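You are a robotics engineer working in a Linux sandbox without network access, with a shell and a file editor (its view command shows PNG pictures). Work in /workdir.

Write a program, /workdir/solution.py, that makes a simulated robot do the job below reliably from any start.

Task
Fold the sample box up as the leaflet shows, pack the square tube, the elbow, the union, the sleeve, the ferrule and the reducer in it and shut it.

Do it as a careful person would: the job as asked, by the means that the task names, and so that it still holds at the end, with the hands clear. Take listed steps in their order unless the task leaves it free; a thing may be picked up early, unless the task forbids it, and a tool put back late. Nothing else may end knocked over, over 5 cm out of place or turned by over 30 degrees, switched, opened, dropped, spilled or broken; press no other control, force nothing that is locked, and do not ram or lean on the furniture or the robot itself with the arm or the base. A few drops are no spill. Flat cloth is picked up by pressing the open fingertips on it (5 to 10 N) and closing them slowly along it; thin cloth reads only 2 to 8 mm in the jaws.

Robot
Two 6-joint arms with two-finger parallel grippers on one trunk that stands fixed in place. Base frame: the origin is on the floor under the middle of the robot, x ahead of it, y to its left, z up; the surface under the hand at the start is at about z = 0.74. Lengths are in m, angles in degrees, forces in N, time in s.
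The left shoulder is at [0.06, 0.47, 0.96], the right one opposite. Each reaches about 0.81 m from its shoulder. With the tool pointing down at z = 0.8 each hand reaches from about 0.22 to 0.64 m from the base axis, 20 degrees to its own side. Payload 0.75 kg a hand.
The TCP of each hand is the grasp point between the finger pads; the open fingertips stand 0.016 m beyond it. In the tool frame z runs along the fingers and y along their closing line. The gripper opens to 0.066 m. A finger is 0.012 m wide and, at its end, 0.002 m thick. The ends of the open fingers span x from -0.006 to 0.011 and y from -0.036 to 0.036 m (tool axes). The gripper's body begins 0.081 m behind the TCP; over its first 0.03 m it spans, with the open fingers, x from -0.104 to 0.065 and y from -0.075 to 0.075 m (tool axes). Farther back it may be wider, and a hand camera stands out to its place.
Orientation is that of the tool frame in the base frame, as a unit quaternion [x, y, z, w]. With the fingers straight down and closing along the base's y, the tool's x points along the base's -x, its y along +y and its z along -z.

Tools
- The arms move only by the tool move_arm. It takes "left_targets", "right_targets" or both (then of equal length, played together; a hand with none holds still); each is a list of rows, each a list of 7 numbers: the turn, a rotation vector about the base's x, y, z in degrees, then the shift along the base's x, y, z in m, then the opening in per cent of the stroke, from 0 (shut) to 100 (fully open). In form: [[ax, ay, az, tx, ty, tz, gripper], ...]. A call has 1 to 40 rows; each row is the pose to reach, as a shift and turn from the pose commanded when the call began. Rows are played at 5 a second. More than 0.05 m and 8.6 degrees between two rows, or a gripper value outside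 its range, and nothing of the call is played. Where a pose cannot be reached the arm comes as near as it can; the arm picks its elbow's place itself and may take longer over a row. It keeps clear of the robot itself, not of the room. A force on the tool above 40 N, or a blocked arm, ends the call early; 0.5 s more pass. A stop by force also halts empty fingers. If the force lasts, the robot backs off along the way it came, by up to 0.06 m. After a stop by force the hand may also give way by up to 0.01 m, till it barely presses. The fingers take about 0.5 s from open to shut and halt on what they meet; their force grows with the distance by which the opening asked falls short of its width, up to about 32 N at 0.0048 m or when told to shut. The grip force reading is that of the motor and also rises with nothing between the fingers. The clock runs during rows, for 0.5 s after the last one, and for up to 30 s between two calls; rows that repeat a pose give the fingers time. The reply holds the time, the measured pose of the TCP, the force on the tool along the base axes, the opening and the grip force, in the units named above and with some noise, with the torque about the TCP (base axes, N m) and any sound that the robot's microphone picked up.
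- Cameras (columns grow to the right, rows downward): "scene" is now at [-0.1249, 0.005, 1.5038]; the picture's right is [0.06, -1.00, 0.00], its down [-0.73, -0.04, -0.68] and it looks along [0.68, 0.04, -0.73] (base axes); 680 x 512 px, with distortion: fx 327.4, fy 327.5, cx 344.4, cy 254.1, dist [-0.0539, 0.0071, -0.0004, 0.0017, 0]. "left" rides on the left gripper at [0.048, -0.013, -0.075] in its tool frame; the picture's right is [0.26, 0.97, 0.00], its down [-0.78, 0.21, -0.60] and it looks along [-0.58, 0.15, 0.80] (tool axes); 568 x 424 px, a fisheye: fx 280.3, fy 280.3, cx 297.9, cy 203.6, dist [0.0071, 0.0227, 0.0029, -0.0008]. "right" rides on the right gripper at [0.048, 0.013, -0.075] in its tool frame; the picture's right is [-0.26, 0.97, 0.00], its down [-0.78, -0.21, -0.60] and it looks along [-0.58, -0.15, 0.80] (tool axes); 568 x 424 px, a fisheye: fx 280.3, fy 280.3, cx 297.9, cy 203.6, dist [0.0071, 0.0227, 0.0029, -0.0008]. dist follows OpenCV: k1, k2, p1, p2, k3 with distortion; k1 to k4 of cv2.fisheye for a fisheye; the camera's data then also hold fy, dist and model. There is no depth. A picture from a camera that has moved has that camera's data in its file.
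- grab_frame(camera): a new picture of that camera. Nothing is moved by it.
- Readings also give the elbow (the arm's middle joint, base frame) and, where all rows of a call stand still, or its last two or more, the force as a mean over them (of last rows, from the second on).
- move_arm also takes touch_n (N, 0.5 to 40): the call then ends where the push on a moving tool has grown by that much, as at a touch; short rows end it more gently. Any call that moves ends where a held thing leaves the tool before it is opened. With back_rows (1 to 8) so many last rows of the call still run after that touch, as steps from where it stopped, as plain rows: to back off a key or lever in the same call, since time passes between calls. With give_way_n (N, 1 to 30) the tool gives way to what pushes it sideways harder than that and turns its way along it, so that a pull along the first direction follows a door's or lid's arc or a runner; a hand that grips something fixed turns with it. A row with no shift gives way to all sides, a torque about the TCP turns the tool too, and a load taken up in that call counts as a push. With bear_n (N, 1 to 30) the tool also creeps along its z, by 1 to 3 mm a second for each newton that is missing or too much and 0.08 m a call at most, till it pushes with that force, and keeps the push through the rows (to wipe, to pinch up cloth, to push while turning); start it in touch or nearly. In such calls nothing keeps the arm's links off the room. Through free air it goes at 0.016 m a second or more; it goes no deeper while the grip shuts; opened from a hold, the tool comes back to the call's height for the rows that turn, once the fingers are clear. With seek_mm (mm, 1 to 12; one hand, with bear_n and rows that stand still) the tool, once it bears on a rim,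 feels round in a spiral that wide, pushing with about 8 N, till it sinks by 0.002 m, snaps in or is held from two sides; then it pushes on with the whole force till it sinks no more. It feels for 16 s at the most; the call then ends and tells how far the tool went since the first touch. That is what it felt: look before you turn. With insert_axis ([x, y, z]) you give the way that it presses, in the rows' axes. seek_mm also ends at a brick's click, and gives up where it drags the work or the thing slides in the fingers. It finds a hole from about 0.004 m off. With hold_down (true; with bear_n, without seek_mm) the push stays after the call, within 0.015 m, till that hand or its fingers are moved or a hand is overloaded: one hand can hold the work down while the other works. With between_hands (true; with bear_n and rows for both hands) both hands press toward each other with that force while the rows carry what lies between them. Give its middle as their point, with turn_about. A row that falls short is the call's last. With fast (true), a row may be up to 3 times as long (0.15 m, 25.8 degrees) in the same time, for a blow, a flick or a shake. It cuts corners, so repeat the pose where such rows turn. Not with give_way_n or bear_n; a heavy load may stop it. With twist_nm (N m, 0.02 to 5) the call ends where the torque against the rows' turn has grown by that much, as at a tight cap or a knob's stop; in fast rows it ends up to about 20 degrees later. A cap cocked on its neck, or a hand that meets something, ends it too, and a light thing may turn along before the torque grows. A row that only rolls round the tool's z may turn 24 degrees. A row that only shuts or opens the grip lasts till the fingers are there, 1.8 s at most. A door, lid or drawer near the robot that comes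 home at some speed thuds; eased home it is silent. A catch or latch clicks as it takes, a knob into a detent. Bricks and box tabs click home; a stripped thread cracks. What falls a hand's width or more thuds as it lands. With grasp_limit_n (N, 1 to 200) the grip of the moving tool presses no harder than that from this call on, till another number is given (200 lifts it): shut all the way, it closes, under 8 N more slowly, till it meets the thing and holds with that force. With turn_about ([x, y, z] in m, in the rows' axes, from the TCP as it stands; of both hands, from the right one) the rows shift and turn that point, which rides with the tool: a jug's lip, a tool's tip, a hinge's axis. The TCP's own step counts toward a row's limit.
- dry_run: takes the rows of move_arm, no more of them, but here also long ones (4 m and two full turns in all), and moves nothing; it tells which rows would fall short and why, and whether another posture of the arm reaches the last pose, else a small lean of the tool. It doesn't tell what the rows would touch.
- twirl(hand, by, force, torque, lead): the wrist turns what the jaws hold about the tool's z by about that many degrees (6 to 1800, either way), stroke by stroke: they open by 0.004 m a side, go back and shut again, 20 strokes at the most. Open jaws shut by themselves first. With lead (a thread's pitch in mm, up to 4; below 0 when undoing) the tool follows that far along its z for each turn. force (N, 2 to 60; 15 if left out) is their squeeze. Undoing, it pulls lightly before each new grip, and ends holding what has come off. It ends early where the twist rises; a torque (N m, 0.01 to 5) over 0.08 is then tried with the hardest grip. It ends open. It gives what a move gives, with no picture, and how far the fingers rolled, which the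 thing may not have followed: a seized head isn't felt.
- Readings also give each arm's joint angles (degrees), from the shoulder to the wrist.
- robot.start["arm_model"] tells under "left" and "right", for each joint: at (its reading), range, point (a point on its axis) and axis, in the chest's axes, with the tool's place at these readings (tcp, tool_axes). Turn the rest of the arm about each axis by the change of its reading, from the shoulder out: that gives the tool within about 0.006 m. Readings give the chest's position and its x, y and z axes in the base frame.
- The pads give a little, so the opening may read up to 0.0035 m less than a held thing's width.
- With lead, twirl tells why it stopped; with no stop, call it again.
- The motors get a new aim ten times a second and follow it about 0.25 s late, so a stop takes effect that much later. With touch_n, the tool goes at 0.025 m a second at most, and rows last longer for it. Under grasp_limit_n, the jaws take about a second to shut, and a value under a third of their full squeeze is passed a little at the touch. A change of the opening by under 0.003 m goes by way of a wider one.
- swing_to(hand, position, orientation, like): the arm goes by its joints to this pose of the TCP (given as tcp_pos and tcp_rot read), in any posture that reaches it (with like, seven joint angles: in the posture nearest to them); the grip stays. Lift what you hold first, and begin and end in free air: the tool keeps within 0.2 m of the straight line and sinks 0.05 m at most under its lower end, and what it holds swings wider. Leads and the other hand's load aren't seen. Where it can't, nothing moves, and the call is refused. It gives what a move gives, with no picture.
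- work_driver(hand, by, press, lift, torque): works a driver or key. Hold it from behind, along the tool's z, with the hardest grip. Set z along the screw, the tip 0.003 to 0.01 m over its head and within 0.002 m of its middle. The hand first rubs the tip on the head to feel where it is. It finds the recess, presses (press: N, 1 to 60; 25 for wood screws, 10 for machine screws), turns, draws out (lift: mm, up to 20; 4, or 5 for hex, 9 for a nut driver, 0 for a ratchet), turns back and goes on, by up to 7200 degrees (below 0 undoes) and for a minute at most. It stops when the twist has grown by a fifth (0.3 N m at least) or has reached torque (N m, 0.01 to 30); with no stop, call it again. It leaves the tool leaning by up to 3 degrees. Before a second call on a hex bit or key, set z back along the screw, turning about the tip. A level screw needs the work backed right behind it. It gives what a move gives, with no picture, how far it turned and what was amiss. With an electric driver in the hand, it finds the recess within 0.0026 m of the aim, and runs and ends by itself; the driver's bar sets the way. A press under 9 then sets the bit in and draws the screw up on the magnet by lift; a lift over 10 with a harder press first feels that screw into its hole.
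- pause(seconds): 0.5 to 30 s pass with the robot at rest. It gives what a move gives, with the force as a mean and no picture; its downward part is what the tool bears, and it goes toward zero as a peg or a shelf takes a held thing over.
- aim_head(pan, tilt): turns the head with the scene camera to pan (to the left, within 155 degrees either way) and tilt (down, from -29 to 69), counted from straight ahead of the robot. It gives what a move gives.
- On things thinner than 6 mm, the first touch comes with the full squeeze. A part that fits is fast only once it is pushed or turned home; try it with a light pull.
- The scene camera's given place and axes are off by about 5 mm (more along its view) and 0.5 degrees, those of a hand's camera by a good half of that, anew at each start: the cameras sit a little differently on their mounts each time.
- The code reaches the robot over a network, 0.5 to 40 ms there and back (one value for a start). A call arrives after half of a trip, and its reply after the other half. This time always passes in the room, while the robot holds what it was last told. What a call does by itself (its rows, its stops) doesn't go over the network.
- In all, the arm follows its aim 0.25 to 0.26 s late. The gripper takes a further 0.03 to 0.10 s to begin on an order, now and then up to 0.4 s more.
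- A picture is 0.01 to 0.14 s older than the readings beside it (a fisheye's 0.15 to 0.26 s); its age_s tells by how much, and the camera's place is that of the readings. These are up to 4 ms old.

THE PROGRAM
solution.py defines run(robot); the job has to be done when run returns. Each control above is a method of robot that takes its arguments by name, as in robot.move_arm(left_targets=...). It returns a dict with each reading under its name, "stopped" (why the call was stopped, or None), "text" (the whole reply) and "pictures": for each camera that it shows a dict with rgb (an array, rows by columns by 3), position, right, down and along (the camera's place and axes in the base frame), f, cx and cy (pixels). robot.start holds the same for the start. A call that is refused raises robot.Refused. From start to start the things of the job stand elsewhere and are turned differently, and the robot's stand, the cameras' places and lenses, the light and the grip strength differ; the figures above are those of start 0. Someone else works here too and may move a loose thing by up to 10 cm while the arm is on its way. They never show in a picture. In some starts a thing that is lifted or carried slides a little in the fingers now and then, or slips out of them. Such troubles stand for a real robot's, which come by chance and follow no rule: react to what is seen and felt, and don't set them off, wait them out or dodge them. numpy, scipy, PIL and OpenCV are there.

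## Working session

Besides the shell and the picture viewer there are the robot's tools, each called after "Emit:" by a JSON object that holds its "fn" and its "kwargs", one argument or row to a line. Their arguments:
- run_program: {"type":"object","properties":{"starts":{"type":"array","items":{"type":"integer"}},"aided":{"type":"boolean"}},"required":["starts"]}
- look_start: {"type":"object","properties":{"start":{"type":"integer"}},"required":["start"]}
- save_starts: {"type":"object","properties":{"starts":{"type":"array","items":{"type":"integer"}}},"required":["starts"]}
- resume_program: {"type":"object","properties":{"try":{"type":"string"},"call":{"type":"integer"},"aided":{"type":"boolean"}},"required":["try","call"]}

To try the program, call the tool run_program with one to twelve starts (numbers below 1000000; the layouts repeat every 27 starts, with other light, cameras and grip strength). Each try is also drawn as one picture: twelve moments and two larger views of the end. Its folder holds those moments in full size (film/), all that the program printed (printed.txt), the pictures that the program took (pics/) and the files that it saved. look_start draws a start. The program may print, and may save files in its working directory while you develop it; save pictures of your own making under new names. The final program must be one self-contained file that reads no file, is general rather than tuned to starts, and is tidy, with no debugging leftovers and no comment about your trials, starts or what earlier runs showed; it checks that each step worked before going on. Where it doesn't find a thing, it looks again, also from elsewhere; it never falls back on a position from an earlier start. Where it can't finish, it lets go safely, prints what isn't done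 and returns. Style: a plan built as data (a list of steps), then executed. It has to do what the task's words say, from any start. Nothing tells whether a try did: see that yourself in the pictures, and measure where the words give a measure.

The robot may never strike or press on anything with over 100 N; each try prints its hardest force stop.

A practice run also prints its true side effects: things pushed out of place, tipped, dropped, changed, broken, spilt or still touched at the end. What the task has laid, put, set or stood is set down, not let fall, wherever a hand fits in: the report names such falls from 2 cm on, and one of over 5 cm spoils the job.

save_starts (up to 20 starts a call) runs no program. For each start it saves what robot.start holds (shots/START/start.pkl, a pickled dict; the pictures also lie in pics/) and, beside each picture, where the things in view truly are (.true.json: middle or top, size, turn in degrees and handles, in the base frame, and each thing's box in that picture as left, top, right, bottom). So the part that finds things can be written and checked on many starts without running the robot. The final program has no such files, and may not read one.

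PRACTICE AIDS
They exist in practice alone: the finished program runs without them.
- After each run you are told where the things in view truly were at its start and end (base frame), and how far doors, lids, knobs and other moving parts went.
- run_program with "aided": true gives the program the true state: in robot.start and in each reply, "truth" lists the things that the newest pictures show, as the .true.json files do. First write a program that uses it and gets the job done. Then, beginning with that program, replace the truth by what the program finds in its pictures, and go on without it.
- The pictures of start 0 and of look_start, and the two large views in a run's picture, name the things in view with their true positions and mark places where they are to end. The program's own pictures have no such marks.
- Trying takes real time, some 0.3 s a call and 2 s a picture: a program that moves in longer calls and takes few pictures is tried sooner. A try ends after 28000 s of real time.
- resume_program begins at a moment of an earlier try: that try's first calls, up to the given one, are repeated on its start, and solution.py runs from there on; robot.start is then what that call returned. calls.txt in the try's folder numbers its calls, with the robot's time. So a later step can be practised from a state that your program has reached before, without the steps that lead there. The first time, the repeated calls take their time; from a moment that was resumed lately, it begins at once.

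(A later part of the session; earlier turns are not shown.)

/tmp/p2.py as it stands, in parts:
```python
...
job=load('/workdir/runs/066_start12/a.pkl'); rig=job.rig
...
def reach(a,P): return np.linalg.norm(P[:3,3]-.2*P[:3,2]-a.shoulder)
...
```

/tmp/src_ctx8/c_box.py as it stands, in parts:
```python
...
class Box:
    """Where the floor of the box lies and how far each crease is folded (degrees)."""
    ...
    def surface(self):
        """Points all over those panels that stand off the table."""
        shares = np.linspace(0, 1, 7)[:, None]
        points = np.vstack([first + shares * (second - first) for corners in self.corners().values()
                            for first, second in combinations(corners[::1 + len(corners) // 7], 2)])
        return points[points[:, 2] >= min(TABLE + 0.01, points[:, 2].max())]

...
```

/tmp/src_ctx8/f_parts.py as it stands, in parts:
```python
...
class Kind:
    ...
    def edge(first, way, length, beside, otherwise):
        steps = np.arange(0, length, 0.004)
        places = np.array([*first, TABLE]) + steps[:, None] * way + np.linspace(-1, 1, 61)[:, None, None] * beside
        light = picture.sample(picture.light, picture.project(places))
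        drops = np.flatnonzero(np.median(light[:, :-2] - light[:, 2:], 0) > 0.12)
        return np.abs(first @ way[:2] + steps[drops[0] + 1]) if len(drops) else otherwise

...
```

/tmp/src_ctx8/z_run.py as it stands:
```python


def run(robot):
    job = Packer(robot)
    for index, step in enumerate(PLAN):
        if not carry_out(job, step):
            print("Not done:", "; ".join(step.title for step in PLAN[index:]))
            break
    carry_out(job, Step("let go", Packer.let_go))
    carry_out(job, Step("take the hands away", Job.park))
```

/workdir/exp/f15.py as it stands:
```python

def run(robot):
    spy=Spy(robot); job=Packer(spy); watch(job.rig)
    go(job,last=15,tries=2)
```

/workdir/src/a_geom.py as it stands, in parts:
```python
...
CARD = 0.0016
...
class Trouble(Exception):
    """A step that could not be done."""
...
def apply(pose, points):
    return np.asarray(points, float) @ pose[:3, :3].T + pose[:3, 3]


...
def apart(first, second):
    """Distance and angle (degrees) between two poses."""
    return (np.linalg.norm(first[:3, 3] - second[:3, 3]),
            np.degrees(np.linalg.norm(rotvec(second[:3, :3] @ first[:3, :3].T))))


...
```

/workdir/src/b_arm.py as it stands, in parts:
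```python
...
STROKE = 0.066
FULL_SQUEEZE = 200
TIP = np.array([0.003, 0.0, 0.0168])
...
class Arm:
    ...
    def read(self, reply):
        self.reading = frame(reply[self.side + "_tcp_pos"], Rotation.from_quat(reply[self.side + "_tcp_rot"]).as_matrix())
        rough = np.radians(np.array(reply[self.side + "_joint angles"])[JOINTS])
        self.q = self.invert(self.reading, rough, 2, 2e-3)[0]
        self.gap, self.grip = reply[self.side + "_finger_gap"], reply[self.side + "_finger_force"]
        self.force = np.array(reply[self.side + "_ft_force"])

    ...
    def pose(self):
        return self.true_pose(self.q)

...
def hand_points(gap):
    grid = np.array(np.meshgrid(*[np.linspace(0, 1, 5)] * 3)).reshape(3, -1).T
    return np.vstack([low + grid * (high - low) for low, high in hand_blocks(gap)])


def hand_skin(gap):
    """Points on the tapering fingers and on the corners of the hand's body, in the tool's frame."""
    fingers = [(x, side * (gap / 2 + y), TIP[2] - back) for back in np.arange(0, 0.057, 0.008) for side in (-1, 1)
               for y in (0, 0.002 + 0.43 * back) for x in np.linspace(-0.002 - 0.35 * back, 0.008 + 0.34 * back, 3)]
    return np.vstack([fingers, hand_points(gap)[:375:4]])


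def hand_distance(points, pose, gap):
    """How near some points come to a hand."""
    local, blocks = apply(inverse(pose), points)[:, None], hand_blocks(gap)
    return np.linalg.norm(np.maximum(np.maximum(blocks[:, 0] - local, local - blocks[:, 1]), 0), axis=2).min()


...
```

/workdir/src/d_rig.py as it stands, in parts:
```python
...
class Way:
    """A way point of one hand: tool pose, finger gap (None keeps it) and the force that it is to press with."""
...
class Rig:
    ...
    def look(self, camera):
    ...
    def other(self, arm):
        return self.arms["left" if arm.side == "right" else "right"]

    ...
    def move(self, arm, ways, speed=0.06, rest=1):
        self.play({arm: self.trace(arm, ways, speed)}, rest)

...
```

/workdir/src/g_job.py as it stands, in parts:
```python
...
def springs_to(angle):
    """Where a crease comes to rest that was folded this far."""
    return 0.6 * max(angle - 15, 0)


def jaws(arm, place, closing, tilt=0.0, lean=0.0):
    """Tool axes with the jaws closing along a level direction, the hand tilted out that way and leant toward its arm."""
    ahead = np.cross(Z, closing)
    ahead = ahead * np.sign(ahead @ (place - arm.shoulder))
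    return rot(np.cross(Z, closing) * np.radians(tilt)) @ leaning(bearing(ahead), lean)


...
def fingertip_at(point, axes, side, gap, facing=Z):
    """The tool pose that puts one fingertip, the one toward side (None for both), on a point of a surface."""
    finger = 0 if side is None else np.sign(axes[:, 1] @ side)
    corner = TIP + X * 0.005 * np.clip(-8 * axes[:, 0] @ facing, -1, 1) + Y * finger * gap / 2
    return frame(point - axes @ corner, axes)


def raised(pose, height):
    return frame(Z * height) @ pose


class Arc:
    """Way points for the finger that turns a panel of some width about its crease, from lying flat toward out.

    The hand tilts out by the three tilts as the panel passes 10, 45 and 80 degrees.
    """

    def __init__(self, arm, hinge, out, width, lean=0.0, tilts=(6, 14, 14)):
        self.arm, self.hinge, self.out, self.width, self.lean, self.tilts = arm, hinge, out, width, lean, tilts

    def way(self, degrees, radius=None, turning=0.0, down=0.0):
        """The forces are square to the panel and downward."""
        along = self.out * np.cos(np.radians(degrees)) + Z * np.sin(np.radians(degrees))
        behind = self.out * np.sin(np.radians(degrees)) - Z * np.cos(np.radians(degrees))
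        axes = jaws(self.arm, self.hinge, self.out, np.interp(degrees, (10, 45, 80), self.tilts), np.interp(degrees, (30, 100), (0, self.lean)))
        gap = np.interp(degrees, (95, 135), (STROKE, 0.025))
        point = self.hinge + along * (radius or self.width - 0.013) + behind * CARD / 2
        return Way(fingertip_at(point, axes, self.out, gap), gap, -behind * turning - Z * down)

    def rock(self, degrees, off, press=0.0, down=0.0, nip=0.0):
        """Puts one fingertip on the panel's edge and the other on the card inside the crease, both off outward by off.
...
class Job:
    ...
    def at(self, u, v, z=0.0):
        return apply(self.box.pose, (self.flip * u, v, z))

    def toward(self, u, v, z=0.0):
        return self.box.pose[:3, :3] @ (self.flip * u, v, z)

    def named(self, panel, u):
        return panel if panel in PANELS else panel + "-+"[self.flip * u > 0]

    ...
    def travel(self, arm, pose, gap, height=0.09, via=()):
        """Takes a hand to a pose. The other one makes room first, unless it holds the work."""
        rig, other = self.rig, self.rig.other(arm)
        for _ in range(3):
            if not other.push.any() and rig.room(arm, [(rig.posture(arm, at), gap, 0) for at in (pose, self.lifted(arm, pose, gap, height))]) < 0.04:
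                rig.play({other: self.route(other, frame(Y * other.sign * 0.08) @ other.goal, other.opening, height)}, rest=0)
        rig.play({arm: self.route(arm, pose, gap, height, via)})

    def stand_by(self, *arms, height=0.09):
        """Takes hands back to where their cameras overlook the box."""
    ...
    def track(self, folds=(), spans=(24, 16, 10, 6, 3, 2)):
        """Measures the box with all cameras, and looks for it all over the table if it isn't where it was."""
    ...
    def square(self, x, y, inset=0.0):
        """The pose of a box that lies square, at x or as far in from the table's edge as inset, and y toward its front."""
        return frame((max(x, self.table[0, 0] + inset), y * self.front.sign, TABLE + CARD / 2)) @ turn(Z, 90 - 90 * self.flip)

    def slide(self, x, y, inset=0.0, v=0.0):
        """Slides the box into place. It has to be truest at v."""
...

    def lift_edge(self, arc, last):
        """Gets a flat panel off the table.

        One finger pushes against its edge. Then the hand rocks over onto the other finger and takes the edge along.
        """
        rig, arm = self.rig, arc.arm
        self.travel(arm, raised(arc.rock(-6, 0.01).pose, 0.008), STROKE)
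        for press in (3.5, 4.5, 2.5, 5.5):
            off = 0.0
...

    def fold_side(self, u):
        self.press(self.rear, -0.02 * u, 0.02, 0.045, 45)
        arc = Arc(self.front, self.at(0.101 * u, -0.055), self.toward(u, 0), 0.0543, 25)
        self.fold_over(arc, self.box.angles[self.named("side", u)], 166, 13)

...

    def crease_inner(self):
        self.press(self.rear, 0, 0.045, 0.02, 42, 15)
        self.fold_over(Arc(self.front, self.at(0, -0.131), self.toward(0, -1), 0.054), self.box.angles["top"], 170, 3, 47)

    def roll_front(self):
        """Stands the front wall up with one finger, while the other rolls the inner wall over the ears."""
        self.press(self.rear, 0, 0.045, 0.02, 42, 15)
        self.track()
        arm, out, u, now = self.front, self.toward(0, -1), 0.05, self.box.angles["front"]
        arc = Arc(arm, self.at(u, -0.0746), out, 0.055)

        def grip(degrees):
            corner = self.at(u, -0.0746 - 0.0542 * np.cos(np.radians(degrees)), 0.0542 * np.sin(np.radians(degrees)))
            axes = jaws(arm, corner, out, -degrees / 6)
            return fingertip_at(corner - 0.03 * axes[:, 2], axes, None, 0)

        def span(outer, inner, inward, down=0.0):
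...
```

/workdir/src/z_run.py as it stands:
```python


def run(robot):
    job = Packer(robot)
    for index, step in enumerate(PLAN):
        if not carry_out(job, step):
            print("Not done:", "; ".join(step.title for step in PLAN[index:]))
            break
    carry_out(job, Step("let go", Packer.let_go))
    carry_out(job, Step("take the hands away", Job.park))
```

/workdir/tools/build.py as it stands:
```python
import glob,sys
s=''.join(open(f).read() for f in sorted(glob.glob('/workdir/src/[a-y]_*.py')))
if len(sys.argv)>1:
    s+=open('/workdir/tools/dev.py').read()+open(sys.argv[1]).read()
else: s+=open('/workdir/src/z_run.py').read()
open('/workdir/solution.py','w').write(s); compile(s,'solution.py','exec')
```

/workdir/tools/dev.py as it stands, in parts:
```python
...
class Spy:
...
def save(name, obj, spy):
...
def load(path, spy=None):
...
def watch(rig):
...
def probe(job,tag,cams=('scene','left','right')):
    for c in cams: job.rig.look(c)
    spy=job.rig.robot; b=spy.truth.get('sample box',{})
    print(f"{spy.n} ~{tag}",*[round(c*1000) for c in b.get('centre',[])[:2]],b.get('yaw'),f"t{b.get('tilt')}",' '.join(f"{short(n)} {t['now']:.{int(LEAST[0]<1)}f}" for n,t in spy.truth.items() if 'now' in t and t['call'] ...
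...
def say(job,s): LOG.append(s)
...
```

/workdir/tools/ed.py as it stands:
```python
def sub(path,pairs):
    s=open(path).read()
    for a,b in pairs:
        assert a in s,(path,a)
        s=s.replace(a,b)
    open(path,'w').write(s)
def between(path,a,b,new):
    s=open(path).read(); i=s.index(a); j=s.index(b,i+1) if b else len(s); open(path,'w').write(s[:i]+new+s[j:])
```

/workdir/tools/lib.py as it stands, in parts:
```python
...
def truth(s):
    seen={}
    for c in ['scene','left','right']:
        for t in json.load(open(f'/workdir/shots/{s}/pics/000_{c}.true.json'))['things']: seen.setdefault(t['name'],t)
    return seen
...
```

```bash
cd /workdir && ls runs/072_start12 | head -40 && sed -n 90,122p runs/072_start12/calls.txt | cut -c1-200; cat runs/071_start12/printed.txt | cut -c1-400
```

```text
calls.txt
film
film.png
part031.pkl
part038.pkl
part040.pkl
part047.pkl
pics
printed.txt
s0_27.pkl
s1_29.pkl
s2_47.pkl
s3_77.pkl
s4_125.pkl
s5_142.pkl
s6_152.pkl
s7_162.pkl
s8_172.pkl
solution.py
view053.pkl
view077.pkl
view083.pkl
view089.pkl
view125.pkl
view131.pkl
view142.pkl
view152.pkl
view162.pkl
view172.pkl
view195.pkl
view199.pkl
view209.pkl
90 197.5 s move_arm
91 201.0 s move_arm
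92 202.3 s move_arm
93 205.2 s move_arm
94 206.4 s move_arm
95 208.4 s move_arm
96 209.5 s move_arm
97 212.5 s move_arm
98 216.6 s move_arm
99 219.7 s move_arm
100 220.7 s move_arm
101 222.6 s move_arm
102 224.0 s move_arm
103 227.2 s move_arm
104 231.8 s move_arm
105 234.8 s move_arm
106 235.8 s move_arm
107 237.6 s move_arm
108 238.9 s move_arm
109 242.1 s move_arm
110 246.2 s move_arm
111 249.2 s move_arm
112 250.1 s move_arm
113 251.9 s move_arm
114 253.5 s move_arm
115 256.5 s move_arm
116 261.0 s move_arm
117 263.5 s move_arm
118 265.5 s move_arm
119 272.3 s move_arm
120 275.1 s move_arm
121 277.8 s move_arm
122 281.5 s move_arm
(10, 4, 0) shift -3 5.4/-0.3/-1.6:0.0 3.0/-0.4/-1.9:-0.0 2.3/-0.4/-1.9:0.0 1.7/-0.6/-1.7:0.0 1.1/-0.2/-1.6:0.4 0.6/0.4/-1.8:1.1 -0.3/1.5/-1.9:2.3 -1.1/2.4/-1.9:3.2 -2.0/3.4/-1.6:4.3 g66 -9.0/11.2/-1.8:12.9 g66 [0.47, -0.005] -180.0
(10, 4, 0) shift -1 5.6/-0.1/-1.4:0.0 3.1/-0.4/-1.4:-0.0 2.3/-0.5/-1.7:-0.0 1.6/-0.5/-1.7:0.0 1.0/-0.1/-1.5:0.6 0.5/0.6/-1.5:1.3 -0.2/1.1/-1.5:2.2 -1.0/2.1/-1.6:3.2 -2.2/3.5/-1.3:4.5 g66 -9.0/11.4/-1.5:13.0 g65 [0.471, -0.006] 180.0
(10, 2.5, 1) shift -0 5.2/-0.4/-1.7:0.0 2.9/-0.6/-1.8:0.0 2.1/-0.4/-1.9:0.0 1.4/-0.3/-1.9:0.1 1.0/0.2/-1.9:0.7 0.3/1.0/-2.0:1.7 -0.6/2.0/-2.0:2.6 -1.5/2.9/-2.1:3.8 -2.4/3.9/-2.0:4.7 g66 -9.5/11.9/-1.9:13.6 g66 [0.471, -0.007] 180.0
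(10, 6, 1) shift -5 6.0/-0.6/-1.8:0.0 4.2/-0.5/-1.7:0.0 2.8/-0.5/-1.9:0.0 2.2/-0.5/-1.9:-0.0 1.5/-0.6/-1.6:0.0 1.1/-0.2/-1.6:0.5 0.4/0.4/-1.8:1.4 -0.9/2.0/-1.9:2.9 -1.6/3.0/-1.6:3.9 g66 -8.6/10.8/-1.6:12.6 g66 [0.475, -0.009] 178.0
```

```bash
cd /workdir && cat > exp/e16.py <<'EOF'

def trial(job,u,arc,name):
    rig=job.rig; spy=rig.robot; arm=arc.arm
    def ang():
        rig.look(arm.side); t=spy.truth.get(name); b=spy.truth['sample box']; return f"{t['now'] if t and t['call']==spy.n else np.nan:.0f}", b['centre'][0]*1000
    def tip(): 
        t=apply(arm.pose,TIP+Y*np.sign(arm.pose[:3,1]@arc.out)*arm.gap/2)-arc.hinge; return f'{(t@arc.out-arc.width)*1000:.1f}/{t[2]*1000+.8:.1f}'
    job.travel(arm, raised(arc.rock(-6, 0.01).pose, 0.008), STROKE)
    print('edge by pictures',(arc.hinge+arc.out*arc.width)[0],'truth',ang()[1]+u*155.3)
    for down in (3,6):
        rig.move(arm,[arc.rock(-6,0.012,down=down)],0.03); s=f'down {down}: '
        for off in (4,0,-2,-4,-6,-8,-10,-12):
            rig.move(arm,[arc.rock(-6,off/1000,0,down)],0.015); s+=f' [{off}] {tip()} {ang()[1]:.0f}'
        print(s)
        rig.move(arm,[Way(raised(arc.rock(-6,0.012).pose,0.004))],0.06)
    for press in (3.5,3.5,5):
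        off=0; rig.move(arm, [arc.rock(-6, 0.012, down=3)], 0.03); s=f'press {press}:'
        for _ in range(2):
            rig.move(arm, [arc.rock(-6, off, press + 1, 3)], 0.015, rest=2)
            off += (arm.pose - arm.goal)[:3, 3] @ arc.out; s+=f' {tip()}'
        for a in (-6,0,6):
            rig.move(arm, [arc.rock(a, off, press, 10)], 0.015,rest=0); s+=f' | {a}: {tip()} %s %.0f'%ang()
        rig.squeeze=5
        rig.move(arm, [arc.rock(6, off, press, 12, 0.009)], 0.035); s+=f' | nip {arm.gap*1000:.0f} {tip()} %s %.0f'%ang()
        rig.move(arm, [arc.rock(13, off, 2, 12, 0.009)], 0.035); s+=f' | 13 {arm.gap*1000:.0f} {tip()} %s %.0f'%ang()
        print(s); rig.squeeze=200
        rig.move(arm, [Way(raised(arm.goal, 0.004), STROKE), Way(raised(arc.rock(8, 0.012).pose, 0.005)),Way(raised(arc.rock(-6, 0.012).pose, 0.004))], 0.06, rest=0)
def run(robot):
    spy=Spy(robot); job=load('/workdir/runs/072_start12/s2_47.pkl',spy); rig=job.rig; watch(rig)
    for u,place in ((1,(0.38,.1)),(-1,(0.413, 0, 0.176, -0.055))):
        job.slide(*place); save(f'a{u}_{spy.n}',job,spy)
        job.press(job.rear, -0.02 * u, 0.02, 0.045, 45)
        arc = Arc(job.front, job.at(0.101 * u, -0.055), job.toward(u, 0), 0.0543, 25)
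        trial(job,u,arc,{'side+':'right side','side-':'left side'}[job.named('side',u)])
        job.stand_by(job.front); job.stand_by(job.rear); job.track()
EOF
python3 tools/build.py exp/e16.py
```

```text
(no output)
```

Emit:
{"fn": "resume_program", "kwargs": {
  "try": "072_start12",
  "call": 47,
  "aided": true
}}

```text
start 12: the program ran to its end; ended at 293 s after 196 calls; force stops 0; side effects: none; picture: runs/073_start12/film.png
truly, at the start (base frame, m): sample box middle [0.409, 0.037, 0.741], turned -180.0 degrees; square tube middle [0.642, 0.426, 0.75], turned 44.0 degrees; sample box inside top [0.409, 0.036, 0.742], turned -180.0 degrees; elbow middle [0.422, 0.386, 0.752], turned -74.0 degrees; union middle [0.674, 0.343, 0.755], turned -92.0 degrees; sleeve middle [0.631, -0.371, 0.75], turned 3.0 degrees; ferrule middle [0.408, -0.326, 0.751], turned -142.0 degrees; reducer middle [0.309, -0.344, 0.755], turned -159.0 degrees; sample box inner wall middle [0.408, 0.198, 0.741], turned to -0.0 degrees (shut 90.0, open 0.0); sample box wall top middle [0.408, 0.169, 0.741], turned to -0.0 degrees (shut 90.0, open 0.0); sample box front wall middle [0.408, 0.139, 0.741], turned to -0.0 degrees (shut 90.0, open 0.0); sample box right lid wing middle [0.292, -0.167, 0.741], turned to 0.0 degrees (shut 90.0, open 0.0); sample box right front ear middle [0.281, 0.138, 0.741], turned to -0.0 degrees (shut 90.0, open 0.0); sample box right back ear middle [0.282, -0.064, 0.741], turned to 0.0 degrees (shut 90.0, open 0.0); sample box lid middle [0.41, -0.162, 0.741], turned to 0.0 degrees (shut 90.0, open 0.0); sample box back wall middle [0.41, -0.064, 0.741], turned to -0.0 degrees (shut 90.0, open 0.0)
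truly, at the end (base frame, m): sample box middle [0.463, -0.014, 0.741], turned 178.0 degrees; square tube middle [0.642, 0.426, 0.75], turned 44.0 degrees; sample box inside top [0.463, -0.015, 0.742], turned 178.0 degrees; elbow middle [0.422, 0.386, 0.752], turned -74.0 degrees; union middle [0.674, 0.343, 0.755], turned -92.0 degrees; sleeve middle [0.631, -0.371, 0.75], turned 3.0 degrees; ferrule middle [0.445, -0.397, 0.751], turned -169.0 degrees; reducer middle [0.348, -0.415, 0.755], turned 171.0 degrees; sample box lid middle [0.457, -0.213, 0.741], turned to -0.0 degrees (shut 90.0, open 0.0); sample box inner wall middle [0.467, 0.146, 0.741], turned to 0.0 degrees (shut 90.0, open 0.0); sample box wall top middle [0.466, 0.118, 0.741], turned to -0.1 degrees (shut 90.0, open 0.0); sample box right lid wing middle [0.338, -0.213, 0.741], turned to 0.2 degrees (shut 90.0, open 0.0); sample box front wall middle [0.466, 0.088, 0.741], turned to 0.0 degrees (shut 90.0, open 0.0); sample box right front ear middle [0.338, 0.092, 0.741], turned to 0.0 degrees (shut 90.0, open 0.0); sample box back wall middle [0.46, -0.115, 0.741], turned to 0.0 degrees (shut 90.0, open 0.0); sample box lid flap middle [0.454, -0.307, 0.741], turned to 0.3 degrees (shut 90.0, open 0.0)
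truly, parts that move: sample box inner wall turns from 90 (shut) to 0 (open) degrees: -0 at the start, -0 to 0.2 on the way, 0 at the end; sample box wall top turns from 90 (shut) to 0 (open) degrees: -0 at the start, -0.1 to -0 on the way, -0.1 at the end; sample box front wall turns from 90 (shut) to 0 (open) degrees: -0 at the start, -0.1 to 0.5 on the way, 0 at the end; sample box right lid wing turns from 90 (shut) to 0 (open) degrees: 0 at the start, 0 to 0.2 on the way, 0.2 at the end; sample box right front ear turns from 90 (shut) to 0 (open) degrees: -0 at the start, -0 to -0 on the way, 0 at the end; sample box right back ear turns from 90 (shut) to 0 (open) degrees: 0 at the start, 0 to 0.1 on the way, 0.1 at the end; sample box lid turns from 90 (shut) to 0 (open) degrees: 0 at the start, 0 to 0.1 on the way, -0 at the end; sample box back wall turns from 90 (shut) to 0 (open) degrees: -0 at the start, -0.1 to 0.2 on the way, 0 at the end
edge by pictures 0.5386230204937034 truth 540.3
down 3:  [4] 3.5/-0.5 385 [0] 0.3/-0.3 385 [-2] -1.2/-0.5 385 [-4] -1.8/-0.4 385 [-6] -2.3/0.7 385 [-8] -2.4/1.5 385 [-10] -3.6/2.5 384 [-12] -4.0/3.3 384
down 6:  [4] 5.6/-0.3 384 [0] 1.9/-0.4 384 [-2] -0.2/-0.3 384 [-4] -2.4/-0.4 384 [-6] -3.6/-0.5 384 [-8] -4.2/-0.5 383 [-10] -4.7/-0.7 383 [-12] -5.6/-0.5 383
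press 3.5: -5.6/-0.1 -7.3/-0.2 | -6: -7.4/-0.9 1 381 | 0: -9.3/-0.9 1 380 | 6: -9.5/4.1 6 380 | nip 65 -10.1/3.8 6 380 | 13 64 -11.0/10.6 13 379
press 3.5: -9.6/-0.4 -11.5/0.8 | -6: -12.2/-1.0 0 378 | 0: -12.3/-0.9 -0 378 | 6: -13.8/3.9 5 377 | nip 66 -14.0/3.7 5 377 | 13 57 -24.6/8.5 1 377
press 5: -12.9/-0.3 -16.6/1.4 | -6: -18.2/-0.5 1 373 | 0: -19.0/-0.7 0 373 | 6: -19.7/3.4 5 372 | nip 66 -20.1/3.4 5 372 | 13 66 -20.8/10.4 13 372
edge by pictures 0.30357646240407005 truth 305.7
down 3:  [4] 11.2/-0.1 461 [0] 7.5/-0.0 461 [-2] 4.5/0.1 461 [-4] 2.4/-0.2 461 [-6] 0.1/-0.2 461 [-8] 0.1/-0.2 461 [-10] 0.1/-0.1 461 [-12] -0.1/-0.1 462
down 6:  [4] 14.5/-0.4 462 [0] 14.2/-0.3 462 [-2] 14.1/-0.3 462 [-4] 14.0/-0.4 462 [-6] 14.0/-0.3 462 [-8] 14.0/-0.4 462 [-10] 5.9/-0.1 461 [-12] 2.4/0.0 461
press 3.5: -1.7/0.0 -2.4/-0.1 | -6: -2.3/-0.2 0 463 | 0: -2.2/-0.2 0 463 | 6: -2.2/4.1 5 463 | nip 66 -2.6/4.2 5 463 | 13 65 -3.7/10.5 12 463
press 3.5: -3.5/-0.1 -5.0/0.1 | -6: -4.7/-0.1 0 465 | 0: -4.8/-0.4 0 465 | 6: -4.8/4.5 5 465 | nip 66 -4.8/4.6 5 465 | 13 66 -5.9/10.6 12 465
press 5: -6.5/0.0 -9.3/0.1 | -6: -9.3/-0.2 0 468 | 0: -9.6/-0.5 0 468 | 6: -9.7/3.6 4 468 | nip 66 -9.9/3.6 4 468 | 13 66 -10.8/10.6 12 468
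```

```bash
cd /workdir && ls runs/073_start12/*.pkl && cat > exp/e16.py <<'EOF'

def trial(job,u,arc,name):
    rig=job.rig; spy=rig.robot; arm=arc.arm
    def ang():
        rig.look(arm.side); t=spy.truth.get(name); b=spy.truth['sample box']; return f"{t['now'] if t and t['call']==spy.n else np.nan:.0f} x{b['centre'][0]*1000:.0f}"
    def tip(s=1): 
        t=apply(arm.pose,TIP+Y*s*np.sign(arm.pose[:3,1]@arc.out)*arm.gap/2)-arc.hinge; return f'{(t@arc.out-arc.width*(s>0))*1000:.0f}/{t[2]*1000+.8:.1f}'
    job.travel(arm, raised(arc.rock(-6, 0.01).pose, 0.008), STROKE)
    for press,sq,down,dwell,keep in [(3,5,12,0,2),(3,5,12,1,2),(3,7,14,1,3),(3,9,16,1,3)]*3:
        off=0; rig.move(arm, [arc.rock(-6, 0.012, down=3)], 0.03); s=f'{press,sq,down,dwell}:'
        for _ in range(2):
            rig.move(arm, [arc.rock(-6, off, press + 1, 3)], 0.015, rest=2)
            off += (arm.pose - arm.goal)[:3, 3] @ arc.out; s+=f' {tip()}'
        arc.hinge=arc.hinge+arc.out*off; off=0
        rig.move(arm, [arc.rock(a, off, press, 10) for a in (-6,0,6)], 0.015); s+=f' | {tip()}'
        rig.squeeze=sq
        if dwell: rig.move(arm, [arc.rock(6, off, press, down, 0.009)], 0.035,rest=3); s+=f' nip {arm.gap*1000:.0f} {arm.grip:.0f}'
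        rig.move(arm, [arc.rock(6, off, press, down, 0.009),arc.rock(15, off, keep, down, 0.009)], 0.035); s+=f' | {arm.gap*1000:.0f} {arm.grip:.0f} {tip()} {tip(-1)} = {ang()}'
        print(s); rig.squeeze=200
        rig.move(arm, [Way(raised(arm.goal, 0.004), STROKE), Way(raised(arc.rock(8, 0.012).pose, 0.005)),Way(raised(arc.rock(-6, 0.012).pose, 0.004))], 0.06, rest=0)
def run(robot):
    spy=Spy(robot); job=load('/workdir/runs/073_start12/a1_53.pkl',spy); rig=job.rig; watch(rig)
    for u,place in ((1,(0.38,.1)),(-1,(0.413, 0, 0.176, -0.055))):
        job.slide(*place)
        job.press(job.rear, -0.02 * u, 0.02, 0.045, 45)
        arc = Arc(job.front, job.at(0.101 * u, -0.055), job.toward(u, 0), 0.0543, 25)
        trial(job,u,arc,{'side+':'right side','side-':'left side'}[job.named('side',u)])
        job.stand_by(job.front); job.stand_by(job.rear); job.track(spans=(40, 28, 18, 10, 6, 3, 2))
EOF
python3 tools/build.py exp/e16.py
```

```text
runs/073_start12/a-1_156.pkl
runs/073_start12/a1_56.pkl
runs/073_start12/view055.pkl
runs/073_start12/view143.pkl
runs/073_start12/view149.pkl
runs/073_start12/view155.pkl
runs/073_start12/view243.pkl
```

Emit:
{"fn": "resume_program", "kwargs": {
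  "try": "073_start12",
  "call": 53,
  "aided": true
}}

```text
start 12: the program crashed; ended at 106 s after 0 calls; force stops 0; side effects: none; picture: runs/074_start12/film.png
truly, at the start (base frame, m): sample box middle [0.409, 0.037, 0.741], turned -180.0 degrees; square tube middle [0.642, 0.426, 0.75], turned 44.0 degrees; sample box inside top [0.409, 0.036, 0.742], turned -180.0 degrees; elbow middle [0.422, 0.386, 0.752], turned -74.0 degrees; union middle [0.674, 0.343, 0.755], turned -92.0 degrees; sleeve middle [0.631, -0.371, 0.75], turned 3.0 degrees; ferrule middle [0.408, -0.326, 0.751], turned -142.0 degrees; reducer middle [0.309, -0.344, 0.755], turned -159.0 degrees; sample box inner wall middle [0.408, 0.198, 0.741], turned to -0.0 degrees (shut 90.0, open 0.0); sample box wall top middle [0.408, 0.169, 0.741], turned to -0.0 degrees (shut 90.0, open 0.0); sample box front wall middle [0.408, 0.139, 0.741], turned to -0.0 degrees (shut 90.0, open 0.0); sample box right lid wing middle [0.292, -0.167, 0.741], turned to 0.0 degrees (shut 90.0, open 0.0); sample box right front ear middle [0.281, 0.138, 0.741], turned to -0.0 degrees (shut 90.0, open 0.0); sample box right back ear middle [0.282, -0.064, 0.741], turned to 0.0 degrees (shut 90.0, open 0.0); sample box lid middle [0.41, -0.162, 0.741], turned to 0.0 degrees (shut 90.0, open 0.0); sample box back wall middle [0.41, -0.064, 0.741], turned to -0.0 degrees (shut 90.0, open 0.0)
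truly, at the end (base frame, m): sample box middle [0.384, 0.099, 0.741], turned -180.0 degrees; square tube middle [0.642, 0.426, 0.75], turned 44.0 degrees; sample box inside top [0.384, 0.098, 0.742], turned -180.0 degrees; elbow middle [0.422, 0.386, 0.752], turned -74.0 degrees; union middle [0.674, 0.343, 0.755], turned -92.0 degrees; sleeve middle [0.631, -0.371, 0.75], turned 3.0 degrees; ferrule middle [0.445, -0.397, 0.751], turned -169.0 degrees; reducer middle [0.348, -0.415, 0.755], turned 171.0 degrees; sample box inner wall middle [0.384, 0.259, 0.741], turned to 0.0 degrees (shut 90.0, open 0.0); sample box wall top middle [0.384, 0.231, 0.741], turned to -0.0 degrees (shut 90.0, open 0.0); sample box lid middle [0.385, -0.1, 0.741], turned to 0.0 degrees (shut 90.0, open 0.0); sample box front wall middle [0.384, 0.201, 0.741], turned to -0.0 degrees (shut 90.0, open 0.0); sample box back wall middle [0.385, -0.002, 0.741], turned to -0.0 degrees (shut 90.0, open 0.0); sample box right lid wing middle [0.266, -0.104, 0.741], turned to 0.1 degrees (shut 90.0, open 0.0); sample box left lid wing middle [0.503, -0.104, 0.741], turned to 0.2 degrees (shut 90.0, open 0.0); sample box right back ear middle [0.257, -0.002, 0.741], turned to 0.0 degrees (shut 90.0, open 0.0)
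truly, parts that move: sample box inner wall turns from 90 (shut) to 0 (open) degrees: -0 at the start, -0 to 0.1 on the way, 0 at the end; sample box wall top turns from 90 (shut) to 0 (open) degrees: -0 at the start, -0 to -0 on the way, -0 at the end; sample box front wall turns from 90 (shut) to 0 (open) degrees: -0 at the start, -0.1 to -0 on the way, -0 at the end; sample box right lid wing turns from 90 (shut) to 0 (open) degrees: 0 at the start, 0 to 0.1 on the way, 0.1 at the end; sample box right front ear turns from 90 (shut) to 0 (open) degrees: -0 at the start, -0 to -0 on the way, -0 at the end; sample box right back ear turns from 90 (shut) to 0 (open) degrees: 0 at the start, 0 to 0 on the way, 0 at the end; sample box lid turns from 90 (shut) to 0 (open) degrees: 0 at the start, 0 to 0 on the way, 0 at the end; sample box back wall turns from 90 (shut) to 0 (open) degrees: -0 at the start, -0 to -0 on the way, -0 at the end
Traceback (most recent call last):
  File "solution.py", line 1945, in run
    spy=Spy(robot); job=load('/workdir/runs/073_start12/a1_53.pkl',spy); rig=job.rig; watch(rig)
                        ~~~~^^^^^^^^^^^^^^^^^^^^^^^^^^^^^^^^^^^^^^^^^^^
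  File "solution.py", line 1808, in load
    o, n = pickle.load(open(path, 'rb')); o = back(o)
                       ~~~~^^^^^^^^^^^^
FileNotFoundError: [Errno 2] No such file or directory: '/workdir/runs/073_start12/a1_53.pkl'
```

```bash
cd /workdir && sed -i 's/a1_53/a1_56/' exp/e16.py && python3 tools/build.py exp/e16.py; sed -n 54,58p runs/073_start12/calls.txt
```

```text
54 106.5 s grab_frame
55 106.6 s grab_frame
56 112.9 s move_arm
57 116.3 s move_arm
58 117.6 s move_arm
```

Emit:
{"fn": "resume_program", "kwargs": {
  "try": "073_start12",
  "call": 56,
  "aided": true
}}

```text
start 12: the program ran to its end; ended at 457 s after 217 calls; force stops 0; side effects: none; picture: runs/075_start12/film.png
truly, at the start (base frame, m): sample box middle [0.409, 0.037, 0.741], turned -180.0 degrees; square tube middle [0.642, 0.426, 0.75], turned 44.0 degrees; sample box inside top [0.409, 0.036, 0.742], turned -180.0 degrees; elbow middle [0.422, 0.386, 0.752], turned -74.0 degrees; union middle [0.674, 0.343, 0.755], turned -92.0 degrees; sleeve middle [0.631, -0.371, 0.75], turned 3.0 degrees; ferrule middle [0.408, -0.326, 0.751], turned -142.0 degrees; reducer middle [0.309, -0.344, 0.755], turned -159.0 degrees; sample box inner wall middle [0.408, 0.198, 0.741], turned to -0.0 degrees (shut 90.0, open 0.0); sample box wall top middle [0.408, 0.169, 0.741], turned to -0.0 degrees (shut 90.0, open 0.0); sample box front wall middle [0.408, 0.139, 0.741], turned to -0.0 degrees (shut 90.0, open 0.0); sample box right lid wing middle [0.292, -0.167, 0.741], turned to 0.0 degrees (shut 90.0, open 0.0); sample box right front ear middle [0.281, 0.138, 0.741], turned to -0.0 degrees (shut 90.0, open 0.0); sample box right back ear middle [0.282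, -0.064, 0.741], turned to 0.0 degrees (shut 90.0, open 0.0); sample box lid middle [0.41, -0.162, 0.741], turned to 0.0 degrees (shut 90.0, open 0.0); sample box back wall middle [0.41, -0.064, 0.741], turned to -0.0 degrees (shut 90.0, open 0.0)
truly, at the end (base frame, m): sample box middle [0.462, -0.015, 0.741], turned -180.0 degrees; square tube middle [0.642, 0.426, 0.75], turned 44.0 degrees; sample box inside top [0.462, -0.016, 0.742], turned -180.0 degrees; elbow middle [0.422, 0.386, 0.752], turned -74.0 degrees; union middle [0.674, 0.343, 0.755], turned -92.0 degrees; sleeve middle [0.631, -0.371, 0.75], turned 3.0 degrees; ferrule middle [0.445, -0.397, 0.751], turned -169.0 degrees; reducer middle [0.348, -0.415, 0.755], turned 171.0 degrees; sample box lid middle [0.463, -0.214, 0.741], turned to -0.0 degrees (shut 90.0, open 0.0); sample box inner wall middle [0.461, 0.145, 0.741], turned to 0.1 degrees (shut 90.0, open 0.0); sample box wall top middle [0.461, 0.116, 0.741], turned to -0.1 degrees (shut 90.0, open 0.0); sample box right lid wing middle [0.345, -0.219, 0.741], turned to 0.2 degrees (shut 90.0, open 0.0); sample box front wall middle [0.461, 0.087, 0.741], turned to 0.0 degrees (shut 90.0, open 0.0); sample box right front ear middle [0.334, 0.086, 0.742], turned to 0.1 degrees (shut 90.0, open 0.0); sample box back wall middle [0.463, -0.116, 0.741], turned to 0.0 degrees (shut 90.0, open 0.0); sample box lid flap middle [0.464, -0.308, 0.741], turned to 0.3 degrees (shut 90.0, open 0.0)
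truly, parts that move: sample box inner wall turns from 90 (shut) to 0 (open) degrees: -0 at the start, -0 to 0.2 on the way, 0.1 at the end; sample box wall top turns from 90 (shut) to 0 (open) degrees: -0 at the start, -0.2 to -0 on the way, -0.1 at the end; sample box front wall turns from 90 (shut) to 0 (open) degrees: -0 at the start, -0 to 0.1 on the way, 0 at the end; sample box right lid wing turns from 90 (shut) to 0 (open) degrees: 0 at the start, 0 to 0.3 on the way, 0.2 at the end; sample box right front ear turns from 90 (shut) to 0 (open) degrees: -0 at the start, -0 to 0.1 on the way, 0.1 at the end; sample box right back ear turns from 90 (shut) to 0 (open) degrees: 0 at the start, 0 to 0.4 on the way, 0.3 at the end; sample box lid turns from 90 (shut) to 0 (open) degrees: 0 at the start, 0 to 0.1 on the way, -0 at the end; sample box back wall turns from 90 (shut) to 0 (open) degrees: -0 at the start, -0.2 to 0.4 on the way, 0 at the end
(3, 5, 12, 0): -4/-0.2 -6/0.4 | -2/3.9 | 65 4 -4/12.5 -14/1.6 = 14 x381
(3, 5, 12, 1): -4/0.5 -5/0.9 | -2/3.7 nip 66 5 | 56 0 -15/10.3 -16/1.5 = 0 x378
(3, 7, 14, 1): -3/1.1 -4/2.0 | -2/4.3 nip 66 7 | 57 0 -15/10.3 -16/1.4 = 1 x376
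(3, 9, 16, 1): -3/2.9 -3/3.0 | -2/4.2 nip 66 7 | 65 8 -6/11.9 -16/1.4 = 15 x372
(3, 5, 12, 0): -4/-0.2 -4/1.6 | -1/4.3 | 57 0 -16/10.7 -17/1.5 = 1 x371
(3, 5, 12, 1): -1/1.3 -2/2.1 | -2/4.1 nip 66 5 | 66 4 -5/12.7 -15/1.6 = 15 x369
(3, 7, 14, 1): -3/0.4 -3/1.4 | -1/4.4 nip 66 7 | 56 0 -16/9.6 -17/1.3 = 2 x368
(3, 9, 16, 1): -1/1.9 -1/2.0 | -2/3.9 nip 66 7 | 65 8 -5/12.2 -15/1.5 = 16 x365
(3, 5, 12, 0): -2/0.9 -3/3.2 | -2/4.0 | 64 4 -4/12.7 -13/1.5 = 15 x364
(3, 5, 12, 1): -2/1.9 -2/2.0 | -2/4.1 nip 66 7 | 65 5 -5/12.6 -14/1.4 = 16 x362
(3, 7, 14, 1): -2/1.7 -3/2.5 | -2/4.4 nip 66 7 | 65 6 -5/12.4 -15/1.4 = 16 x359
(3, 9, 16, 1): -2/2.8 -2/2.7 | -1/4.4 nip 66 7 | 65 8 -5/12.2 -15/1.5 = 16 x357
(3, 5, 12, 0): -0/-0.2 -1/-0.2 | -0/4.4 | 59 0 -9/11.5 -12/1.8 = 0 x463
(3, 5, 12, 1): -1/-0.1 -2/0.1 | -0/4.3 nip 66 5 | 56 0 -11/10.7 -12/1.6 = 1 x464
(3, 7, 14, 1): -1/-0.1 -1/-0.1 | -0/4.0 nip 66 8 | 65 6 -2/12.0 -12/1.4 = 15 x465
(3, 9, 16, 1): -1/-0.0 -1/0.1 | -0/4.1 nip 66 7 | 66 7 -2/11.8 -12/1.2 = 14 x465
(3, 5, 12, 0): -1/-0.3 -1/-0.2 | -0/4.4 | 65 4 -2/12.4 -12/1.4 = 14 x465
(3, 5, 12, 1): -1/-0.0 -1/-0.0 | -0/4.2 nip 66 5 | 65 4 -2/12.3 -12/1.5 = 15 x466
(3, 7, 14, 1): -1/-0.1 -1/-0.1 | -0/3.8 nip 66 7 | 66 6 -2/12.0 -12/1.3 = 15 x466
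(3, 9, 16, 1): -1/-0.0 -1/-0.1 | -0/4.1 nip 66 7 | 65 8 -2/11.9 -12/1.4 = 14 x466
(3, 5, 12, 0): -1/-0.1 -1/-0.1 | -0/4.3 | 66 3 -1/12.3 -12/1.5 = 15 x466
(3, 5, 12, 1): -0/-0.1 -1/-0.1 | -0/4.0 nip 66 5 | 65 4 -2/12.4 -12/1.2 = 16 x467
(3, 7, 14, 1): -1/-0.0 -1/0.0 | -1/4.3 nip 66 7 | 65 6 -2/11.9 -12/1.4 = 16 x467
(3, 9, 16, 1): -1/0.0 -1/0.0 | -1/4.3 nip 66 8 | 65 7 -2/11.6 -12/1.5 = 15 x467
```

```bash
cd /workdir && cat > /tmp/p4.py <<'EOF'
exec(open('/tmp/p2.py').read().split("for last in")[0])
for x in (.395,.415):
 for pu,pv,ln,au,tilts,gap in ((0,-.105,40,.06,(40,40,30),.066),(0,-.105,40,.06,(40,40,30),.04),(-.01,-.105,45,.06,(40,40,40),.04),(0,-.105,45,.07,(40,45,45),.04),(0,-.105,45,-.06,(40,45,45),.04),(0,-.105,45,0,(45,45,45),.03)):
    job.box=Box(job.square(x,.02),{'side+':85,'side-':85,'front ear+':90,'front ear-':90,'back ear+':90,'back ear-':90})
    pl=job.at(pu,pv,CARD/2); P=fingertip_at(pl,jaws(R,pl,job.toward(1,0),0,ln),None,0)
    arc=Arc(F,job.at(au,-.131),job.toward(0,-1),.054,0,tilts)
    def way(a,r):
        w=arc.way(a,r); ax=w.pose[:3,:3]; tip=apply(w.pose,TIP+Y*np.sign(ax[:,1]@arc.out)*w.gap/2)
        return Way(fingertip_at(tip,ax,arc.out,gap),gap)
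    def room(w): return min(hand_distance(apply(w.pose,hand_points(w.gap)),P,0),hand_distance(apply(P,hand_points(0)),w.pose,w.gap))
    W=[way(a,r) for a,r in ((4,.064),(8,.049),(25,.035),(45,.025),(70,.025),(90,.025),(115,.025))]
    print(x,pu,pv,ln,au,tilts,gap,f'pin {reach(R,P):.3f} box {cdist(apply(P,hand_skin(0)),job.box.surface()).min():.3f}',[round(reach(F,w.pose)*1000) for w in W],[round(room(w)*1000) for w in W])
EOF
python3 /tmp/p4.py
```

```text
0.395 0 -0.105 40 0.06 (40, 40, 30) 0.066 pin 0.572 box 0.021 [423, 428, 434, 440, 455, 464, 469] [47, 34, 21, 13, 8, 8, 2]
0.395 0 -0.105 40 0.06 (40, 40, 30) 0.04 pin 0.572 box 0.021 [421, 425, 431, 436, 449, 458, 464] [57, 46, 29, 16, 8, 8, 8]
0.395 -0.01 -0.105 45 0.06 (40, 40, 40) 0.04 pin 0.556 box 0.011 [421, 425, 431, 436, 439, 443, 448] [64, 58, 45, 33, 27, 22, 18]
0.395 0 -0.105 45 0.07 (40, 45, 45) 0.04 pin 0.562 box 0.020 [430, 435, 438, 440, 443, 446, 451] [64, 58, 49, 41, 35, 30, 22]
0.395 0 -0.105 45 -0.06 (40, 45, 45) 0.04 pin 0.562 box 0.020 [309, 316, 320, 323, 327, 332, 338] [56, 49, 43, 32, 25, 21, 13]
0.395 0 -0.105 45 0 (45, 45, 45) 0.03 pin 0.562 box 0.020 [360, 365, 370, 375, 378, 382, 387] [51, 39, 32, 25, 23, 17, 9]
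0.415 0 -0.105 40 0.06 (40, 40, 30) 0.066 pin 0.584 box 0.021 [442, 447, 453, 458, 472, 481, 487] [47, 34, 21, 13, 8, 8, 2]
0.415 0 -0.105 40 0.06 (40, 40, 30) 0.04 pin 0.584 box 0.021 [440, 444, 449, 454, 467, 476, 481] [57, 46, 29, 16, 8, 8, 8]
0.415 -0.01 -0.105 45 0.06 (40, 40, 40) 0.04 pin 0.568 box 0.011 [440, 444, 449, 454, 458, 461, 466] [64, 58, 45, 33, 27, 22, 18]
0.415 0 -0.105 45 0.07 (40, 45, 45) 0.04 pin 0.574 box 0.020 [449, 454, 457, 459, 462, 465, 469] [64, 58, 49, 41, 35, 30, 22]
0.415 0 -0.105 45 -0.06 (40, 45, 45) 0.04 pin 0.574 box 0.020 [328, 334, 338, 341, 344, 349, 354] [56, 49, 43, 32, 25, 21, 13]
0.415 0 -0.105 45 0 (45, 45, 45) 0.03 pin 0.574 box 0.020 [379, 383, 388, 393, 396, 400, 405] [51, 39, 32, 25, 23, 17, 9]
```

```bash
cd /workdir && cat > /tmp/e.py <<'EOF'
exec(open('/workdir/tools/ed.py').read())
between('/workdir/src/g_job.py','    def lift_edge(','    def fold_side(','''    def lift_edge(self, arc, last=38):
        """Gets a flat panel off the table.

        One finger pushes against its edge. Then the hand rocks over onto the other finger and takes the edge along.
        """
        rig, arm, first = self.rig, arc.arm, arc.hinge
        self.travel(arm, raised(arc.rock(-6, 0.01).pose, 0.008), STROKE)
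        for _ in range(4):
            rig.move(arm, [arc.rock(-6, 0.012, down=3)], 0.03)
            for _ in range(2):
                rig.move(arm, [arc.rock(-6, 0, 4, 3)], 0.015, rest=2)
                arc.hinge = arc.hinge + arc.out * ((arm.pose - arm.goal)[:3, 3] @ arc.out)
            rig.move(arm, [arc.rock(a, 0, 3, 10) for a in (-6, 0, 6)], 0.015)
            rig.squeeze = 9
            rig.move(arm, [arc.rock(6, 0, 3, 16, 0.009)], 0.035, rest=3)
            if arm.grip > 2:
                rig.move(arm, [arc.rock(a, 0, 3, 16, 0.009) for a in np.linspace(15, last, 4)], 0.035)
            held = arm.grip > 2
            self.say(f"{(arc.hinge - first) @ arc.out * 1000:.0f}/{arm.gap * 1000:.0f}/{arm.grip:.0f}" + "+" * held)
            if held:
                rig.move(arm, [arc.rock(a, 0, 1, 12, 0.009) for a in np.linspace(last, springs_to(last) + 5, 3)], 0.06, rest=0)
            rig.squeeze = FULL_SQUEEZE
            rig.move(arm, [Way(raised(arm.goal, 0.004), STROKE), Way(raised(arc.rock(springs_to(last), 0.012).pose, 0.005)),
                           Way(raised(arc.rock(-6, 0.012).pose, 0.004))], 0.06, rest=0)
            if held:
                return
            if np.linalg.norm(arc.hinge - first) > 0.018:
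                break
        raise Trouble("an edge could not be lifted off the table")

    def push_over(self, arc, now, angle, force=0.0):
        """Folds a raised panel from the angle that it has now so far over that it springs back to the one that it needs."""
        first = np.clip(now - 25, 4, 50)
        if apart(arc.arm.goal, arc.way(first).pose)[0] > 0.07:
            self.travel(arc.arm, arc.way(first, arc.width + 0.01).pose, STROKE)
        ways = [arc.way(first + more, arc.width - less) for more, less in ((0, -0.01), (4, 0.005), (21, 0.012))]
        ways += [arc.way(a, turning=2) for a in np.linspace(first + 41, angle, 10)]
        self.rig.move(arc.arm, ways + [arc.way(angle, down=force)], 0.035, rest=2)
        self.rig.move(arc.arm, [arc.way(a) for a in np.linspace(angle, springs_to(angle) - 20, 6)], 0.06)

    def fold_over(self, arc, now, angle, force):
        if now < 10:
            self.lift_edge(arc)
        self.push_over(arc, now, angle, force)
        self.stand_by(arc.arm)
        self.stand_by(self.rig.other(arc.arm))

''')
between('/workdir/src/g_job.py','    def crease_inner(','    def roll_front(','''    def crease_inner(self):
        """Creases the inner wall. It has to give at the outer of its two creases: so the front wall is held flat at first."""
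        out, now = self.toward(0, -1), self.box.angles["top"] + self.box.angles["inner"]
        if now < 10:
            self.press(self.rear, 0.02, 0.045, 0.02, 42)
            self.lift_edge(Arc(self.front, self.at(-0.02, -0.131), out, 0.054), 47)
        if now < 45:
            wedge = Arc(self.front, self.at(0.07, -0.131), out, 0.054, 0, (40, 45, 45), 0.026)
            self.travel(self.front, wedge.way(4, 0.07).pose, STROKE, 0.02)
            self.press(self.rear, -0.003, -0.103, 0, 45)
            self.push_over(wedge, now, 112)
            self.probe("wedge")
        self.press(self.rear, 0, 0.045, 0.02, 42)
        self.fold_over(Arc(self.front, self.at(0, -0.131), out, 0.054), max(now, 45), 170, 3)

''')
sub('/workdir/src/g_job.py',[
("""    The hand tilts out by the three tilts as the panel passes 10, 45 and 80 degrees.
""","""    The hand tilts out by the three tilts as the panel passes 10, 45 and 80 degrees. It pushes at radius from the crease.
"""),
("lean=0.0, tilts=(6, 14, 14)):","lean=0.0, tilts=(6, 14, 14), radius=None):"),
("= arm, hinge, out, width, lean, tilts\n","= arm, hinge, out, width, lean, tilts\n        self.radius = radius or width - 0.013\n"),
("(radius or self.width - 0.013)","(radius or self.radius)"),
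])
EOF
python3 /tmp/e.py; cat > /tmp/p4.py <<'EOF'
exec(open('/tmp/p2.py').read().split("for last in")[0])
for x,y in ((.395,.01),(.412,.03)):
    job.box=Box(job.square(x,y),{'side+':85,'side-':85,'front ear+':90,'front ear-':90,'back ear+':90,'back ear-':90})
    pl=job.at(-.003,-.103,CARD/2); P=fingertip_at(pl,jaws(R,pl,job.toward(1,0),0,45),None,0)
    arc=Arc(F,job.at(.07,-.131),job.toward(0,-1),.054,0,(40,45,45),.026)
    def room(w,g=0): return min(hand_distance(apply(w.pose,hand_points(w.gap)),P,g),hand_distance(apply(P,hand_points(g)),w.pose,w.gap))
    W=[arc.way(a,r) for a,r in ((4,.064),(8,.049),(25,.042),(45,None),(70,None),(90,None),(100,None),(112,None))]
    print(x,f'pin {reach(R,P):.3f} box {cdist(apply(P,hand_skin(0)),job.box.surface()).min():.3f}',[round(reach(F,w.pose)*1000) for w in W],[round(room(w)*1000) for w in W])
    pl=job.at(.02,.045,CARD/2); P=fingertip_at(pl,jaws(R,pl,job.toward(1,0),0,42),None,.02)
    arc=Arc(F,job.at(-.02,-.131),job.toward(0,-1),.054); W=[arc.rock(a,0) for a in (-6,6,20,35,47)]
    print(x,f'pin {reach(R,P):.3f} box {cdist(apply(P,hand_skin(.02)),job.box.surface()).min():.3f}',[round(reach(F,w.pose)*1000) for w in W],[round(room(w,.02)*1000) for w in W],[round(1000*cdist(apply(w.pose,hand_skin(w.gap)),job.box.surface()).min()) for w in W])
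EOF
python3 /tmp/p4.py
```

```text
0.395 pin 0.551 box 0.018 [436, 441, 442, 447, 450, 454, 455, 456] [60, 48, 42, 36, 30, 22, 24, 26]
0.395 pin 0.465 box 0.002 [427, 452, 485, 522, 551] [122, 101, 81, 64, 26] [31, 19, 8, 4, 5]
0.412 pin 0.577 box 0.018 [446, 450, 451, 455, 458, 461, 462, 463] [60, 48, 42, 36, 30, 22, 24, 26]
0.412 pin 0.491 box 0.002 [427, 451, 481, 517, 545] [122, 101, 81, 64, 26] [31, 19, 8, 4, 5]
```

```bash
cd /workdir && sed -i 's/self.press(self.rear, 0.02, 0.045, 0.02, 42)/self.press(self.rear, 0, 0.045, 0.02, 42)/; s/Arc(self.front, self.at(-0.02, -0.131), out, 0.054), 47)/Arc(self.front, self.at(0, -0.131), out, 0.054), 46)/' src/g_job.py && python3 tools/build.py exp/f15.py
```

```text
(no output)
```

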